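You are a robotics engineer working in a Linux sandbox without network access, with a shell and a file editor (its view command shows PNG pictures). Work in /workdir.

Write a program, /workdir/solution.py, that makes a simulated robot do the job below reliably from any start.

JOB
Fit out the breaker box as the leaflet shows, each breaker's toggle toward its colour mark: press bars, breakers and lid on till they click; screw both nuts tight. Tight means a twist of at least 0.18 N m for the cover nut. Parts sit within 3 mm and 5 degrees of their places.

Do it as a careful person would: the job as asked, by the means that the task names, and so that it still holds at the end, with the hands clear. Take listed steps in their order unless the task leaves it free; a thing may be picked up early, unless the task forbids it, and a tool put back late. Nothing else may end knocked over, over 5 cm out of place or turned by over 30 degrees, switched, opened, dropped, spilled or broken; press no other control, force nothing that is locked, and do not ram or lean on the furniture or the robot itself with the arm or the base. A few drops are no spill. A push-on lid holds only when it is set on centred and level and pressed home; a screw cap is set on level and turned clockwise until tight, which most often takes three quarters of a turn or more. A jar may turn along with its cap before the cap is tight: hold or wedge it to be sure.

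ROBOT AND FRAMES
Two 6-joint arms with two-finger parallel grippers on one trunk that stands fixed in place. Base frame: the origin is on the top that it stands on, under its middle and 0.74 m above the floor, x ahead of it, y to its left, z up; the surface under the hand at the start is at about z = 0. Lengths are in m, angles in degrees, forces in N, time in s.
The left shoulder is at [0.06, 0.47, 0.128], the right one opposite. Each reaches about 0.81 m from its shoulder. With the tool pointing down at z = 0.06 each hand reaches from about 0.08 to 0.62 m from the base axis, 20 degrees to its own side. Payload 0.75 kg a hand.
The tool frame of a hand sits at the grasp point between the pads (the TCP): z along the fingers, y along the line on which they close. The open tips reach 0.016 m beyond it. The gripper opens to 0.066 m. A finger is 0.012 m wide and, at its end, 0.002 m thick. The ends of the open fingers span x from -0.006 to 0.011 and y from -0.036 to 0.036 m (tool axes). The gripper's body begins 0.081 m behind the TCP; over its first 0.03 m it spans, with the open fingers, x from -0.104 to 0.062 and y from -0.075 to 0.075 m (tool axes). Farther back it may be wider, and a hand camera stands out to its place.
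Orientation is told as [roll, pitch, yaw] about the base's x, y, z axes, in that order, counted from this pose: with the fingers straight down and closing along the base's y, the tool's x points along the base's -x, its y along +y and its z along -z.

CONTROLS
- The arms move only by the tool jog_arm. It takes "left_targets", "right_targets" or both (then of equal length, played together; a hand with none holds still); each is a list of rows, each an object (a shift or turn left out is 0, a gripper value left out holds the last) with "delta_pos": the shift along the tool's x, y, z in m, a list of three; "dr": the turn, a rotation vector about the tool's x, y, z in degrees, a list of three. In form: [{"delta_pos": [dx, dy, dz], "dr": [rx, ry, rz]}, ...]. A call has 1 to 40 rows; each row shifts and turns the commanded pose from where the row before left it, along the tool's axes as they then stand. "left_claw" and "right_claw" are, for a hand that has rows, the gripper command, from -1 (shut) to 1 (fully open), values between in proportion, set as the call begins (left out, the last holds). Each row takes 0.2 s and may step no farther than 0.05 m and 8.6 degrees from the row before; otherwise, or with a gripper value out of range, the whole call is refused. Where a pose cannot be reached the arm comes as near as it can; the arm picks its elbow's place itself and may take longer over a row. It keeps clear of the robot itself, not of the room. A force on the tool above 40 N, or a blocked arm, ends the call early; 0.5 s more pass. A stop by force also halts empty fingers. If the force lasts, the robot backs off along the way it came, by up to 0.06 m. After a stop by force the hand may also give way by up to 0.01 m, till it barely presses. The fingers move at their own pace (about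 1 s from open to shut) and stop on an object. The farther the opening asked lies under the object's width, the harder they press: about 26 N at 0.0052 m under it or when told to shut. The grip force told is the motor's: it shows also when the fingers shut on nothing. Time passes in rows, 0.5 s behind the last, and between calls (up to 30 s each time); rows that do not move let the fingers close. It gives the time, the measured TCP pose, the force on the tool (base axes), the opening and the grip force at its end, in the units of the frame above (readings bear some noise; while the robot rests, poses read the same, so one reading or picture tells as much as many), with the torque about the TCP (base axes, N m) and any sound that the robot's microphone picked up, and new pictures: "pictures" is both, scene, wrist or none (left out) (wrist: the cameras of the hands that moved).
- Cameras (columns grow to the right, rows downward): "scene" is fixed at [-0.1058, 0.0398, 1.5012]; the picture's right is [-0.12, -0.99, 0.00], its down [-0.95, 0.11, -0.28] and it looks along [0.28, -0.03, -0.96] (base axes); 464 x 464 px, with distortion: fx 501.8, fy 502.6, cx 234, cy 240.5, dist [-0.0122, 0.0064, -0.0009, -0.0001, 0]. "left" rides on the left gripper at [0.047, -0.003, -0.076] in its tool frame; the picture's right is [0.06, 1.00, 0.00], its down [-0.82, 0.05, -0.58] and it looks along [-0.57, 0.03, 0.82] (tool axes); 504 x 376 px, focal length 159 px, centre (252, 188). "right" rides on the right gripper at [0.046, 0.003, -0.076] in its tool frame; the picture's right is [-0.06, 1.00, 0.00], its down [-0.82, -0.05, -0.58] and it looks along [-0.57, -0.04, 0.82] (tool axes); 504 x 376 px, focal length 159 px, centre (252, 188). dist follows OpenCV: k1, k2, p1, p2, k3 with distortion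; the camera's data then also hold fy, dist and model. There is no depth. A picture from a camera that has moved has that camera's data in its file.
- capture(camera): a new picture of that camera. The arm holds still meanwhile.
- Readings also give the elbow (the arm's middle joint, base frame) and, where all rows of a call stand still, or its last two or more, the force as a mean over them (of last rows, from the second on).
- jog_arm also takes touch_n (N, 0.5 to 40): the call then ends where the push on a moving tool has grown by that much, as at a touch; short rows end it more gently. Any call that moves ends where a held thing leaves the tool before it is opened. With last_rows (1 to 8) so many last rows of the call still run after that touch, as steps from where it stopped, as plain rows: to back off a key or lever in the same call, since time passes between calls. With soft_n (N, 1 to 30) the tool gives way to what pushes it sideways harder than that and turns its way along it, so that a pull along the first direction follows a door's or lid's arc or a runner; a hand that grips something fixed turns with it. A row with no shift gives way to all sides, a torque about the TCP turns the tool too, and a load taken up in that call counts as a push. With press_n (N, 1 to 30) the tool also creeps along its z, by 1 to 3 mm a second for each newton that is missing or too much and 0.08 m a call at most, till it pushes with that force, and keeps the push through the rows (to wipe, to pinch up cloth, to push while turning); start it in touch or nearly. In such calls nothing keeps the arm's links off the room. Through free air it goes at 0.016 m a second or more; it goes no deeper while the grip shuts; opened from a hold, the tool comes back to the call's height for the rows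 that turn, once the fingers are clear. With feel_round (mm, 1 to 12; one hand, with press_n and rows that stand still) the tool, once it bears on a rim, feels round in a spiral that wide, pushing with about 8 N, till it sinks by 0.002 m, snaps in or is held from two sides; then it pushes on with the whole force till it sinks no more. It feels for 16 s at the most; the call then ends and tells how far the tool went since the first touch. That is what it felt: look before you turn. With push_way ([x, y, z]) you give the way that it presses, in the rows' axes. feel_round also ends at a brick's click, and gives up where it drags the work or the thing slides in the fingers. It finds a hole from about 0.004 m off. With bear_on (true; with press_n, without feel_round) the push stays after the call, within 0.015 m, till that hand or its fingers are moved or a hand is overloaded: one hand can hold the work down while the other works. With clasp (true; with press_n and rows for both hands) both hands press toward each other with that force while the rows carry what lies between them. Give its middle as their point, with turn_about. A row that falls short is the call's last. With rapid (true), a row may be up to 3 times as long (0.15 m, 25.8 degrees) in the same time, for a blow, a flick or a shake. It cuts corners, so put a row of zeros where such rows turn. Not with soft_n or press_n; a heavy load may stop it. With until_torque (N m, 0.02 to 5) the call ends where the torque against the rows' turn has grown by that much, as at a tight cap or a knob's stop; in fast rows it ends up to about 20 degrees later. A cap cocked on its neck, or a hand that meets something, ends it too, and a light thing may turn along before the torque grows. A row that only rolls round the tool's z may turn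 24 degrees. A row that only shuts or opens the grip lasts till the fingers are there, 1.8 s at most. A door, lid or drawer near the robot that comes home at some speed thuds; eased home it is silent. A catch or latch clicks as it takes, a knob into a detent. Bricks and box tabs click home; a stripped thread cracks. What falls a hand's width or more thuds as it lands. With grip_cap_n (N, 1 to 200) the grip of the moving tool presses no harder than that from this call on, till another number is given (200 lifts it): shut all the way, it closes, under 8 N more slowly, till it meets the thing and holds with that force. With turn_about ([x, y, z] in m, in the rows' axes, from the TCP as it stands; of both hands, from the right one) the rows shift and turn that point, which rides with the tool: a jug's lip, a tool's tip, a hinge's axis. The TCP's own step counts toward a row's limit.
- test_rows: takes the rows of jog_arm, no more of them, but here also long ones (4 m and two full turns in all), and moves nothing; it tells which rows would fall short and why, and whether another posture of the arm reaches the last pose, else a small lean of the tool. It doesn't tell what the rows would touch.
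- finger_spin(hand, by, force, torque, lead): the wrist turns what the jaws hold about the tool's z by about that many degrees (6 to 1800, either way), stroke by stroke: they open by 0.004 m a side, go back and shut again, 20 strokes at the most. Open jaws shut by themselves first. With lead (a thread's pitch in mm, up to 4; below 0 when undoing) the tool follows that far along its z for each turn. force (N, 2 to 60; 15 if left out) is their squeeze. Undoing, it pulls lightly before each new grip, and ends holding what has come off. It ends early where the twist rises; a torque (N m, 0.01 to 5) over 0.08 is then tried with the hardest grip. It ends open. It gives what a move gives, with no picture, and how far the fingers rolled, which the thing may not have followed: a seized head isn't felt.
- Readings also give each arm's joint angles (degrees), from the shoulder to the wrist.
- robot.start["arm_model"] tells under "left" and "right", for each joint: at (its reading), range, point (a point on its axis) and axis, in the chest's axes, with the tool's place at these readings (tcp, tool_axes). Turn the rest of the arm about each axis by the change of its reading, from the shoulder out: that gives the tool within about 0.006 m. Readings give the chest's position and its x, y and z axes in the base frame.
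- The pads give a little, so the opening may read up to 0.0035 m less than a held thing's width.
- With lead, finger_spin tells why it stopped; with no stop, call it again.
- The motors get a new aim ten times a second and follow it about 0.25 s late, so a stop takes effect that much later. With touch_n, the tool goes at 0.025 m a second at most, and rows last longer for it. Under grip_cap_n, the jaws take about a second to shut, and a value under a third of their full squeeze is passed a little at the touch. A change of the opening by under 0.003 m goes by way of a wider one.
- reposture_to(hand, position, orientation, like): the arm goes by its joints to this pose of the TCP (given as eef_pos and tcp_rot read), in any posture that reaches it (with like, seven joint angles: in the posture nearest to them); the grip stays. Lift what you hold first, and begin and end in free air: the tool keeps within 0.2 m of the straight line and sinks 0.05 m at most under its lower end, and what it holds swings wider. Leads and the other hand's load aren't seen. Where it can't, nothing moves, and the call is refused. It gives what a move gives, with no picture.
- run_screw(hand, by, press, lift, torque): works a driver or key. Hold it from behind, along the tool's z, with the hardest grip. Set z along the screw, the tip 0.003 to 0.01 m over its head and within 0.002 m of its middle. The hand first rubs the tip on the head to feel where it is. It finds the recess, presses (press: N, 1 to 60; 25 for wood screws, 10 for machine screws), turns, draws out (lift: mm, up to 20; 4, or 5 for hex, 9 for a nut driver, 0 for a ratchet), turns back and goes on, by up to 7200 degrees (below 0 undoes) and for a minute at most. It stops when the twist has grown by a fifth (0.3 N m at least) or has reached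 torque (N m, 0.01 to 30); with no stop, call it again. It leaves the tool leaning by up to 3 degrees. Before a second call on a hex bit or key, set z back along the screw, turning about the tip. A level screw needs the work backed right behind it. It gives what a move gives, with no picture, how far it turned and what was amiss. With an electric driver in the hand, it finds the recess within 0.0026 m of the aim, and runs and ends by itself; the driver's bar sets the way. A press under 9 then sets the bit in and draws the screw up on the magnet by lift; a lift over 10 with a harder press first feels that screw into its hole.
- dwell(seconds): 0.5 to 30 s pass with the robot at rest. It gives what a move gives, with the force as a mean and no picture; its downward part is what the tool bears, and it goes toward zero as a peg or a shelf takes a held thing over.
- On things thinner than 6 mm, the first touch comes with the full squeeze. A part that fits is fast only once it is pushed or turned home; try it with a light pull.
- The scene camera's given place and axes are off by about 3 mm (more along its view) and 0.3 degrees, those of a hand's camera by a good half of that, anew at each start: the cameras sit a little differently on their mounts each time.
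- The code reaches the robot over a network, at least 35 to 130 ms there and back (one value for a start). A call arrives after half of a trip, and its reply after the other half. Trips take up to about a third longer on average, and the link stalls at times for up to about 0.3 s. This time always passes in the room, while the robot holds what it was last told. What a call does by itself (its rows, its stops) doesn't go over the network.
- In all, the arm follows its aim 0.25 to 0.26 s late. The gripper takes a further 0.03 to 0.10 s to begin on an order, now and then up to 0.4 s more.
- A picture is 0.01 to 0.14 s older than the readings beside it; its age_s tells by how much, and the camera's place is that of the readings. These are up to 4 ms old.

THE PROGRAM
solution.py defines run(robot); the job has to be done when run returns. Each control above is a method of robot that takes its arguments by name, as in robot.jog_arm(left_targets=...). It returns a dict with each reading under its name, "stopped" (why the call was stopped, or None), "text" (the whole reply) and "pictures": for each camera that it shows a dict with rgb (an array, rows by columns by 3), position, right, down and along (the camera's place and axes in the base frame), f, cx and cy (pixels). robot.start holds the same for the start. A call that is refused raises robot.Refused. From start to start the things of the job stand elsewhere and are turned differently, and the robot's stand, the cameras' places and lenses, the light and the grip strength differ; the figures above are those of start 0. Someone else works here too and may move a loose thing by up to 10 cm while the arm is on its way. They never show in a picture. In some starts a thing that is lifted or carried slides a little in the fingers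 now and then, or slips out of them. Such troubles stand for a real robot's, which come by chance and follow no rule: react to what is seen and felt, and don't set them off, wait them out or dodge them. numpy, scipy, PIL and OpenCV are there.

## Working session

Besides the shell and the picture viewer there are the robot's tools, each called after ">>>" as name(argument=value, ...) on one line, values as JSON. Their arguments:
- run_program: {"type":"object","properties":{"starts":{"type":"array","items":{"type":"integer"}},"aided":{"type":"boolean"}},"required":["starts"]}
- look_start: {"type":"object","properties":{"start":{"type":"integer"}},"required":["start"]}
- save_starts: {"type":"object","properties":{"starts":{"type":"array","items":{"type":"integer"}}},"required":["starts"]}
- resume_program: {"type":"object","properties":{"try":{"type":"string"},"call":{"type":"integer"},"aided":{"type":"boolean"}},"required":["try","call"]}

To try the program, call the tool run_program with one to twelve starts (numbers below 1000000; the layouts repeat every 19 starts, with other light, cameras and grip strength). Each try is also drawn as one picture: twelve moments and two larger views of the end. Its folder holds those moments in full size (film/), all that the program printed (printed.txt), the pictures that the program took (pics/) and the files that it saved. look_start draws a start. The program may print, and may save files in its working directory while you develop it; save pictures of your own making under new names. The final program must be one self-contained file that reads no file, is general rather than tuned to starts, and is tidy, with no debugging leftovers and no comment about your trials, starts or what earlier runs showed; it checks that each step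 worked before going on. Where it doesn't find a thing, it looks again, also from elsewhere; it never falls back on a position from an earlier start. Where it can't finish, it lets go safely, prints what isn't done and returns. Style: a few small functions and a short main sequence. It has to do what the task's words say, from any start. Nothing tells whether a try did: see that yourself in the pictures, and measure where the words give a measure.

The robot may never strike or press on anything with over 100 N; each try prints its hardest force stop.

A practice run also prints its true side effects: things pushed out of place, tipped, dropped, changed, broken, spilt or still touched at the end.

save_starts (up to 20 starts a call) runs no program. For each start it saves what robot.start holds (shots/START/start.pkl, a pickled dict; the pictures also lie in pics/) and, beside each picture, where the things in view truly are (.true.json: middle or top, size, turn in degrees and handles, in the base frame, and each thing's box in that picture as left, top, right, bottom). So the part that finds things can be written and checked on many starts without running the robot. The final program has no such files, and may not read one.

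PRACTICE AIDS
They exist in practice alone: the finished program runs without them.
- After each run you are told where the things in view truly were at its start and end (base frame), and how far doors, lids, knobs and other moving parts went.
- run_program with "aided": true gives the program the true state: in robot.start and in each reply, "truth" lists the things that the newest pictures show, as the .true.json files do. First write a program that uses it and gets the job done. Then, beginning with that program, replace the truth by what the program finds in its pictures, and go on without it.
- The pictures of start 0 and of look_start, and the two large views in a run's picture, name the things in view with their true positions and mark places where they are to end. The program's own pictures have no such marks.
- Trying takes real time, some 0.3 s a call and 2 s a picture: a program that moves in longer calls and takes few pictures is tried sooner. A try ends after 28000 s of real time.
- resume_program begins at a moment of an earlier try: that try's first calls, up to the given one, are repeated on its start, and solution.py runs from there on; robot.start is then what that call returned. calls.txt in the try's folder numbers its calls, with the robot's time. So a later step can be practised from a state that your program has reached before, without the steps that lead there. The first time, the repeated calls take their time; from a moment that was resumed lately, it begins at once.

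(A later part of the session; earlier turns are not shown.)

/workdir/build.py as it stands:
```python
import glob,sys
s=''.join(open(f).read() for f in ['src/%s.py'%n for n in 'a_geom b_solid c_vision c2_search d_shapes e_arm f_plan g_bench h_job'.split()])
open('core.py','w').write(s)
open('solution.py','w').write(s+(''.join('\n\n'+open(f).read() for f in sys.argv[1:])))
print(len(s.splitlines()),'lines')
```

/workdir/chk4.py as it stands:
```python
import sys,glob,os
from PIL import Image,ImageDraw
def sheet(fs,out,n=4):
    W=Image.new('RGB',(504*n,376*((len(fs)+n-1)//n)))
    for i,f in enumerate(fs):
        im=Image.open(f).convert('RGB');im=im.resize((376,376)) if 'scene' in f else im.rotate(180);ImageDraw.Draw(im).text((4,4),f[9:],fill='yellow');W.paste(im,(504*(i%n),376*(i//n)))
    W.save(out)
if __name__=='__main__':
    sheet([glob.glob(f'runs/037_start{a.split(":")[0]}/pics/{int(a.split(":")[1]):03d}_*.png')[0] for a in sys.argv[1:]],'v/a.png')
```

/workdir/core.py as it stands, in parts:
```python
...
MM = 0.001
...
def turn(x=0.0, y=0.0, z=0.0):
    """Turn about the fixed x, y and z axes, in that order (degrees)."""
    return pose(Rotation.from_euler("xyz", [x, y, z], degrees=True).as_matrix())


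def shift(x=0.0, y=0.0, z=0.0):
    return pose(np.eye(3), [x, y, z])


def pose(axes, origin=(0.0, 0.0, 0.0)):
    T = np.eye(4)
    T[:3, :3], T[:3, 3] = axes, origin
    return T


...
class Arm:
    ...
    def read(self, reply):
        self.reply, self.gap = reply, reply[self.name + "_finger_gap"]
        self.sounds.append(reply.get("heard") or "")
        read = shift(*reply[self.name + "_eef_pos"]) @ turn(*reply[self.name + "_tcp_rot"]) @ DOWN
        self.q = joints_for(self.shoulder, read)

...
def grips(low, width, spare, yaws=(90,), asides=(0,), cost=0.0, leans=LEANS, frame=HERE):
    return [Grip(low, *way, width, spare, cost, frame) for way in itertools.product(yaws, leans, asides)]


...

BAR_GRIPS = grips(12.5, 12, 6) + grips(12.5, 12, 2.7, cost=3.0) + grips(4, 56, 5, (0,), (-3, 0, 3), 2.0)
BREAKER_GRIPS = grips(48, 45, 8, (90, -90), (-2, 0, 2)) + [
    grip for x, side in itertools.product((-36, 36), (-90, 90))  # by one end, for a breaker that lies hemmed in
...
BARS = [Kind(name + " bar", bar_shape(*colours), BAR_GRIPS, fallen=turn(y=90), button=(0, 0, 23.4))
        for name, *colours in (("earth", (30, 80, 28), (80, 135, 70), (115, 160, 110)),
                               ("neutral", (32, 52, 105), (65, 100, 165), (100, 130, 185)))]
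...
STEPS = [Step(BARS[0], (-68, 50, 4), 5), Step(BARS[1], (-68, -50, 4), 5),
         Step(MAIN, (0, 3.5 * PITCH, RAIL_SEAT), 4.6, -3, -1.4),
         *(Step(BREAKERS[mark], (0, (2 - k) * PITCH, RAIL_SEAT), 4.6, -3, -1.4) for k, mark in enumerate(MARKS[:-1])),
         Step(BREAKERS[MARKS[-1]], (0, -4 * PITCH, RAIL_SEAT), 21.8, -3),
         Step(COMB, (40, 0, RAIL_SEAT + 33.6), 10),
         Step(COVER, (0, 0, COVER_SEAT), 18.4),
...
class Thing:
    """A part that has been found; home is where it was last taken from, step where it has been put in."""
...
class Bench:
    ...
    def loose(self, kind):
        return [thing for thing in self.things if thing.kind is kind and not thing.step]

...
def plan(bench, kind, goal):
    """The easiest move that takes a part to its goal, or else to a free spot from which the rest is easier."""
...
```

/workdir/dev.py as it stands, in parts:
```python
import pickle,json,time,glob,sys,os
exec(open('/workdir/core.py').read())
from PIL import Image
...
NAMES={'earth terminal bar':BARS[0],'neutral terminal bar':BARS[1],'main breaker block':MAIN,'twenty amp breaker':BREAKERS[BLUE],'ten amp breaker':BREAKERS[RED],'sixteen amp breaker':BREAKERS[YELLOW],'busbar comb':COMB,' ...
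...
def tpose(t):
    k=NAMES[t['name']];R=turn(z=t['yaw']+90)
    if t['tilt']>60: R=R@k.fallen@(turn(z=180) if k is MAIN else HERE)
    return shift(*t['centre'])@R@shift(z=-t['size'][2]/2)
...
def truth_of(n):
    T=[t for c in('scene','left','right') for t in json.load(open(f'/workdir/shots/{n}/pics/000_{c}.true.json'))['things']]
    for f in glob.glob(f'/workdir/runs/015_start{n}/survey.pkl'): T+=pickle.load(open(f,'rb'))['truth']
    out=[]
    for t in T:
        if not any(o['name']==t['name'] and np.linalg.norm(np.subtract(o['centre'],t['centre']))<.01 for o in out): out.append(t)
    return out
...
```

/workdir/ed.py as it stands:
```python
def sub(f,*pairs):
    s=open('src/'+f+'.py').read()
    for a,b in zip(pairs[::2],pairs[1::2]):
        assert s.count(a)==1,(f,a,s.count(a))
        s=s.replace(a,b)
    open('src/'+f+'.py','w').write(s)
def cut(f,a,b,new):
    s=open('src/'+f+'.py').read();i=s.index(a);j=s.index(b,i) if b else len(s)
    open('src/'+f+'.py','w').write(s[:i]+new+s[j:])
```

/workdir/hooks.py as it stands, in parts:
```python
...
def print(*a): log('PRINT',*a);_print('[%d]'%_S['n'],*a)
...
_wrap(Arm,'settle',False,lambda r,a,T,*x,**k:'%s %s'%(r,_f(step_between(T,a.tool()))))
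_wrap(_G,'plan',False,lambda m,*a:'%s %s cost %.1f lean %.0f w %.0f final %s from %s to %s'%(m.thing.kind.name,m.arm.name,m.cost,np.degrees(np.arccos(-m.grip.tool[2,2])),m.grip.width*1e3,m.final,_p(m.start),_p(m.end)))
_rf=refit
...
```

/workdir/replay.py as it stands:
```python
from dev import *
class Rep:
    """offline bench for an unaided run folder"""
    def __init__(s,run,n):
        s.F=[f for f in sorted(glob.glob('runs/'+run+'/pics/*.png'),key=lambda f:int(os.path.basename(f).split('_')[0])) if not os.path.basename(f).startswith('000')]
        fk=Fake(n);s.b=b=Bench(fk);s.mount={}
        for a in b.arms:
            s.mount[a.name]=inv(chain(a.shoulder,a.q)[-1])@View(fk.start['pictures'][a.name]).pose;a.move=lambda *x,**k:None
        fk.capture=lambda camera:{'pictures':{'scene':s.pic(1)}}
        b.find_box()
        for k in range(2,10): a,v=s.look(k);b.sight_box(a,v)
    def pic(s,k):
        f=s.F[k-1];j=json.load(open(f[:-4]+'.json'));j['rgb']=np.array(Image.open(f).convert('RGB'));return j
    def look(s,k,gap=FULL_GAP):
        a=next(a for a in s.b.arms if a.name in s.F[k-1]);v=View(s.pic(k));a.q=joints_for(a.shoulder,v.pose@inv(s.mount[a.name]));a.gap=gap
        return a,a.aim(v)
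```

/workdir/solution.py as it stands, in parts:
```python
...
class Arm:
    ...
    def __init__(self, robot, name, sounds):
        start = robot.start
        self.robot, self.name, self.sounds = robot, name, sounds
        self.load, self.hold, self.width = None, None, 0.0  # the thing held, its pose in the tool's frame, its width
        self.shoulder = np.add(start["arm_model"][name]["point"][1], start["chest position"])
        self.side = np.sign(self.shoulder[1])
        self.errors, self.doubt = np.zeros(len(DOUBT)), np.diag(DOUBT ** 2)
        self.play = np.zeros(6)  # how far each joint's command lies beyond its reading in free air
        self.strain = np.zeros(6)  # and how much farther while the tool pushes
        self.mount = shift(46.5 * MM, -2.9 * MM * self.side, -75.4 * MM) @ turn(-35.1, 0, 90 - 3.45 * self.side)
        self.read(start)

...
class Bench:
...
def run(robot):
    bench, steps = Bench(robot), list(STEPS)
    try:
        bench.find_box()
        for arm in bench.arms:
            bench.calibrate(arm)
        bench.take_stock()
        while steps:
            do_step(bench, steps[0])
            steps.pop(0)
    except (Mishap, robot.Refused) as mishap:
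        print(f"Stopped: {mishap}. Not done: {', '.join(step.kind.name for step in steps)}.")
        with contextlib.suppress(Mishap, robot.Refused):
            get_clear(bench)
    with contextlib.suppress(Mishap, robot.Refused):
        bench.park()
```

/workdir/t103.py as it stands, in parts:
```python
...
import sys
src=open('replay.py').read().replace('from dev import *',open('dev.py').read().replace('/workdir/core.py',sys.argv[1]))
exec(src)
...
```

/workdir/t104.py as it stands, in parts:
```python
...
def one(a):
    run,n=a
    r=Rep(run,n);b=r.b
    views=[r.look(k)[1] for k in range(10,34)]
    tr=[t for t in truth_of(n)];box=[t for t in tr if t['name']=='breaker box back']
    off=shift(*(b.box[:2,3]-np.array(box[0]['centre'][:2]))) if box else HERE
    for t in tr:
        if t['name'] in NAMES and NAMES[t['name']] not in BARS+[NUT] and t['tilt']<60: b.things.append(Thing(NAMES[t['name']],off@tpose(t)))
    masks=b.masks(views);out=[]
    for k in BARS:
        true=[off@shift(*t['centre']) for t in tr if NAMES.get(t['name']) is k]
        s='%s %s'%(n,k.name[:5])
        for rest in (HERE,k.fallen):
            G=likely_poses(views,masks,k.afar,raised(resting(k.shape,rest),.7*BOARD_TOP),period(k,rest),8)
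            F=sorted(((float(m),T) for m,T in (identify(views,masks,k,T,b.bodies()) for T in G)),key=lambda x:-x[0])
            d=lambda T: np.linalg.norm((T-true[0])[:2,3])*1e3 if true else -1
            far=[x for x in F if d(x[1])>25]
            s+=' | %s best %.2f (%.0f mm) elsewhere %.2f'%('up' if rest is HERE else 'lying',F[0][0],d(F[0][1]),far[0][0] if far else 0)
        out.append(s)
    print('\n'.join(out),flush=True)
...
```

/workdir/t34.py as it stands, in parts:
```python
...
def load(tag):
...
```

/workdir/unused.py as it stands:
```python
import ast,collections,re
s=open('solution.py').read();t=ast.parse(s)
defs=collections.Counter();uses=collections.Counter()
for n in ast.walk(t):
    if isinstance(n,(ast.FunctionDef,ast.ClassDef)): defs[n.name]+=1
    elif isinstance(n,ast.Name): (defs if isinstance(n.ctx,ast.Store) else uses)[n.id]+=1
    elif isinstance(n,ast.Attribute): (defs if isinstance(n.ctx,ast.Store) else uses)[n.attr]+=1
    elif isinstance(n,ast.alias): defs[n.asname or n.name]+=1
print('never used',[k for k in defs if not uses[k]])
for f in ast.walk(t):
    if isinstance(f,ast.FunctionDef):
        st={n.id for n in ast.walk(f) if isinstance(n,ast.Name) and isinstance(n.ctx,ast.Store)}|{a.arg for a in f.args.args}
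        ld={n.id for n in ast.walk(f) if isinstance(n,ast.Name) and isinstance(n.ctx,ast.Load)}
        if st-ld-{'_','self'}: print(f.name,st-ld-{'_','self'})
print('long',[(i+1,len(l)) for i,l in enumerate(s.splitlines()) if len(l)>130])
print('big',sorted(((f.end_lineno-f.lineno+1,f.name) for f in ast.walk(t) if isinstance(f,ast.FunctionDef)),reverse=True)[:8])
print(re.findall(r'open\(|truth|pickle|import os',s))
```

View /workdir/v/a.png

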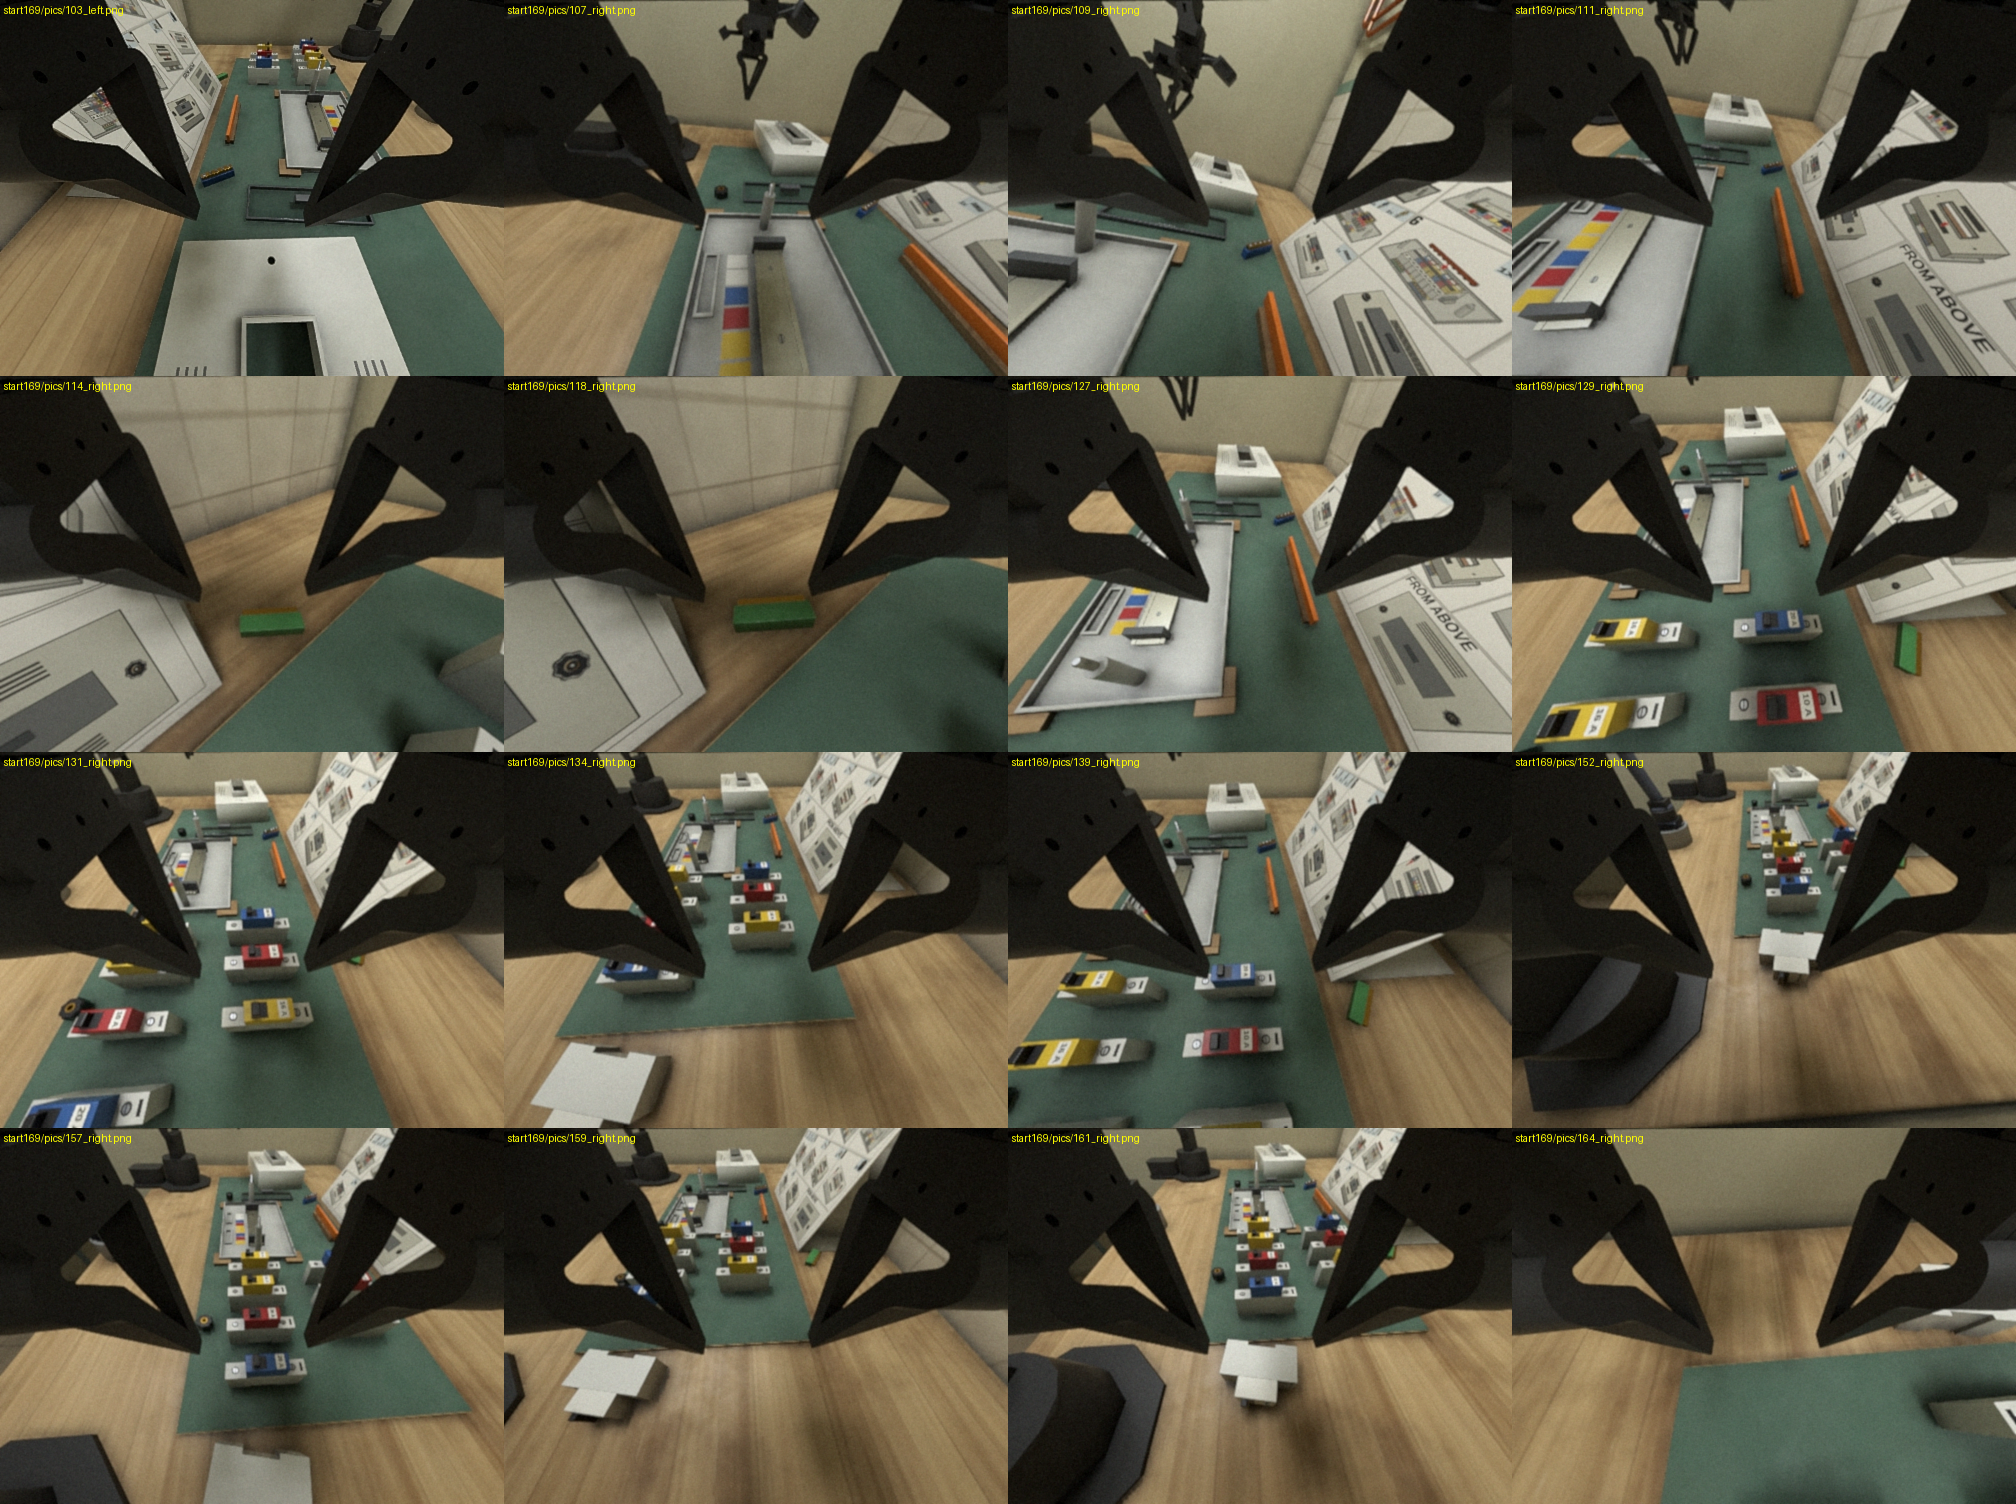

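```bash
cd /workdir && cp -r src old/src_035 && cp core.py old/core_035.py && python3 - <<'E'
exec(open('ed.py').read())
sub('f_plan','''BAR_GRIPS = grips(12.5, 12, 6) + grips(12.5, 12, 2.7, cost=3.0) + grips(4, 56, 5, (0,), (-3, 0, 3), 2.0)
''','''BAR_GRIPS = grips(12.5, 12, 6) + grips(12.5, 12, 2.7, cost=3.0) + grips(4, 56, 5, (0,), (-3, 0, 3), 2.0) + [
    grip for side in (-90, 90)  # by foot and screws, for a bar that lies with one end hemmed in
    for grip in grips(-3, 23.4, 7, (90, -90), (-10, 0, 10), 8.0, range(-50, 51, 10), shift(z=11.7 * MM) @ turn(y=side))]
''')
E
python3 build.py; cp solution.py old/sol_036.py; cp old/sol_035.py solution.py
cat > t105.py <<'E'
import sys
src=open('replay.py').read().replace('from dev import *',open('dev.py').read().replace('/workdir/core.py',sys.argv[1]))
exec(src)
r=Rep('037_start169',169);b=r.b
tr=truth_of(169);box=[t for t in tr if t['name']=='breaker box back'][0]
off=shift(*(b.box[:2,3]-np.array(box['centre'][:2])))
for t in tr:
    if t['name'] in NAMES: b.things.append(Thing(NAMES[t['name']],off@tpose(t)))
bar=b.loose(BARS[0])[0];P=bar.pose.copy();print(P[:3,3],P[:3,2],len(BARS[0].grips))
for d in ((0,0),(.018,.029),(.01,.015)):
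    bar.pose=shift(*d)@P;t0=time.time()
    try:
        m=plan(b,BARS[0],b.box@STEPS[0].seat);T=m.start@m.grip.tool
        print(d,'cost %.1f'%m.cost,m.arm.name,'width',m.grip.width,'tool z',T[:3,2],'end',m.end[:3,3],m.end[2,2],'%.0fs'%(time.time()-t0),flush=True)
    except Mishap as e: print(d,e,flush=True);b.things.append(bar)
E
(python3 t105.py /workdir/old/core_035.py > o1.txt 2>&1 &  python3 t105.py /workdir/core.py > o2.txt 2>&1; wait); cat o1.txt o2.txt
```

```text
1676 lines
[ 0.58 -0.19  0.01] [ 0.83 -0.56  0.  ] 116
(0, 0) cost 28.2 right width 0.056 tool z [ 0.21 -0.14 -0.97] end [ 0.41 -0.32  0.01] 1.2580595240161214e-07 10s
(0.018, 0.029) there is no way to take the earth bar to its place
(0.01, 0.015) there is no way to take the earth bar to its place
[ 0.58 -0.19  0.01] [ 0.83 -0.56  0.  ] 248
(0, 0) cost 28.2 right width 0.056 tool z [ 0.21 -0.14 -0.97] end [ 0.41 -0.32  0.01] 1.2580595240161214e-07 20s
(0.018, 0.029) cost 32.3 right width 0.0234 tool z [ 0.19  0.28 -0.94] end [ 0.4  -0.32  0.01] -1.4808327867759226e-07 21s
(0.01, 0.015) cost 32.0 right width 0.0234 tool z [ 0.19  0.28 -0.94] end [ 0.4  -0.32  0.01] -1.4808327867759226e-07 20s
```

```bash
cd /workdir && python3 - <<'E'
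import glob,os,pickle,json
F=[f for f in sorted(glob.glob('runs/037_start169/pics/*.png'),key=lambda f:int(os.path.basename(f).split('_')[0])) if not os.path.basename(f).startswith('000')]
k=[os.path.basename(f) for f in F].index('127_right.png')
C=[l.split() for l in open('runs/037_start169/calls.txt') if 'capture' in l]
print(C[k])
s=pickle.load(open('shots/169/start.pkl','rb'))
extra={'arm_model':{n:{'point':s['arm_model'][n]['point']} for n in ('left','right')},'chest position':list(s['chest position'])}
t=open('old/sol_036.py').read().replace('bench, steps = Bench(robot), list(STEPS)','bench, steps = Bench(robot), list(STEPS)[:1]').replace('start = robot.start\n','start = {**%s, **robot.start}\n'%json.dumps(extra,default=lambda a:a.tolist()))
open('solution.py','w').write(t)
E
python3 -c "import solution"
```

```text
['104', '241.9', 's', 'capture']
```

>>> resume_program(try="runs/037_start169", call=104, aided=false)

```text
start 169: the program ran to its end; ended at 597 s after 156 calls; force stops 0; side effects: none; picture: runs/039_start169/film.png
truly, at the start (base frame, m): busbar comb middle [0.51, 0.075, 0.024], turned -90.0 degrees; breaker box cover middle [0.424, 0.504, 0.045], turned 94.0 degrees; earth terminal bar middle [0.589, -0.194, 0.006], turned -124.0 degrees; neutral terminal bar middle [0.516, 0.243, 0.021], turned 30.0 degrees; main breaker block middle [0.283, -0.428, 0.018], turned -79.0 degrees; twenty amp breaker middle [0.445, -0.14, 0.046], turned -90.0 degrees; ten amp breaker middle [0.3, -0.26, 0.046], turned -90.0 degrees; sixteen amp breaker middle [0.3, -0.14, 0.046], turned -90.0 degrees; sixteen amp breaker middle [0.445, -0.26, 0.046], turned -90.0 degrees; twenty amp breaker middle [0.3, -0.32, 0.046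], turned -90.0 degrees; ten amp breaker middle [0.445, -0.2, 0.046], turned -90.0 degrees; sixteen amp breaker middle [0.3, -0.2, 0.046], turned -90.0 degrees; cover nut middle [0.246, 0.273, 0.019], turned -24.0 degrees; cover nut middle [0.217, -0.235, 0.019], turned 124.0 degrees; window lid middle [0.375, 0.287, 0.021], turned 0.0 degrees; breaker box back middle [0.315, 0.075, 0.052], turned -90.0 degrees
truly, at the end (base frame, m): busbar comb middle [0.51, 0.075, 0.024], turned -90.0 degrees; breaker box cover middle [0.424, 0.504, 0.045], turned 95.0 degrees; earth terminal bar middle [0.247, 0.124, 0.025], turned -90.0 degrees; neutral terminal bar middle [0.516, 0.243, 0.021], turned 30.0 degrees; main breaker block middle [0.283, -0.428, 0.018], turned -79.0 degrees; twenty amp breaker middle [0.445, -0.14, 0.046], turned -90.0 degrees; ten amp breaker middle [0.3, -0.26, 0.046], turned -90.0 degrees; sixteen amp breaker middle [0.3, -0.14, 0.046], turned -90.0 degrees; sixteen amp breaker middle [0.445, -0.26, 0.046], turned -90.0 degrees; twenty amp breaker middle [0.3, -0.32, 0.046], turned -90.0 degrees; ten amp breaker middle [0.445, -0.2, 0.046], turned -90.0 degrees; sixteen amp breaker middle [0.3, -0.2, 0.046], turned -90.0 degrees; cover nut middle [0.246, 0.273, 0.019], turned -24.0 degrees; cover nut middle [0.217, -0.235, 0.019], turned 124.0 degrees; window lid middle [0.375, 0.287, 0.021], turned 0.0 degrees; breaker box back middle [0.315, 0.074, 0.052], turned -90.0 degrees
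```

```bash
cd /workdir && cp old/sol_035.py solution.py
```

```text
(no output)
```

```bash
cd /workdir && for d in runs/037_start*; do echo $d $(stat -c %y $d/solution.py $d/film.png $d/pics/000_scene.png | cut -c12-19); done | sort -k3; python3 - <<'E'
import glob,os
from chk4 import sheet
F=[f for f in sorted(glob.glob('runs/039_start169/pics/*.png'),key=lambda f:int(os.path.basename(f).split('_')[0]))]
sheet(F[-16:],'v/a.png')
E
cp old/sol_036.py solution.py; python3 unused.py; diff old/sol_035.py solution.py
```

```text
runs/037_start153 09:35:23 00:00:00 00:00:00
runs/037_start154 09:34:27 00:00:00 00:00:00
runs/037_start155 09:34:53 00:00:00 00:00:00
runs/037_start156 09:35:28 00:00:00 00:00:00
runs/037_start157 09:34:54 00:00:00 00:00:00
runs/037_start158 09:34:58 00:00:00 00:00:00
runs/037_start159 09:35:22 00:00:00 00:00:00
runs/037_start160 09:35:32 00:00:00 00:00:00
runs/037_start161 09:34:53 00:00:00 00:00:00
runs/037_start162 09:34:27 00:00:00 00:00:00
runs/037_start169 09:34:27 00:00:00 00:00:00
runs/037_start188 09:34:25 00:00:00 00:00:00
never used ['run', '__init__', '_']
long []
big [(31, 'edge_matches'), (30, 'pick_up'), (27, 'cast'), (26, 'plan'), (23, 'press'), (22, 'sink'), (22, 'make_fast'), (22, '__init__')]
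[]
882c882,884
< BAR_GRIPS = grips(12.5, 12, 6) + grips(12.5, 12, 2.7, cost=3.0) + grips(4, 56, 5, (0,), (-3, 0, 3), 2.0)
---
> BAR_GRIPS = grips(12.5, 12, 6) + grips(12.5, 12, 2.7, cost=3.0) + grips(4, 56, 5, (0,), (-3, 0, 3), 2.0) + [
>     grip for side in (-90, 90)  # by foot and screws, for a bar that lies with one end hemmed in
>     for grip in grips(-3, 23.4, 7, (90, -90), (-10, 0, 10), 8.0, range(-50, 51, 10), shift(z=11.7 * MM) @ turn(y=side))]
```

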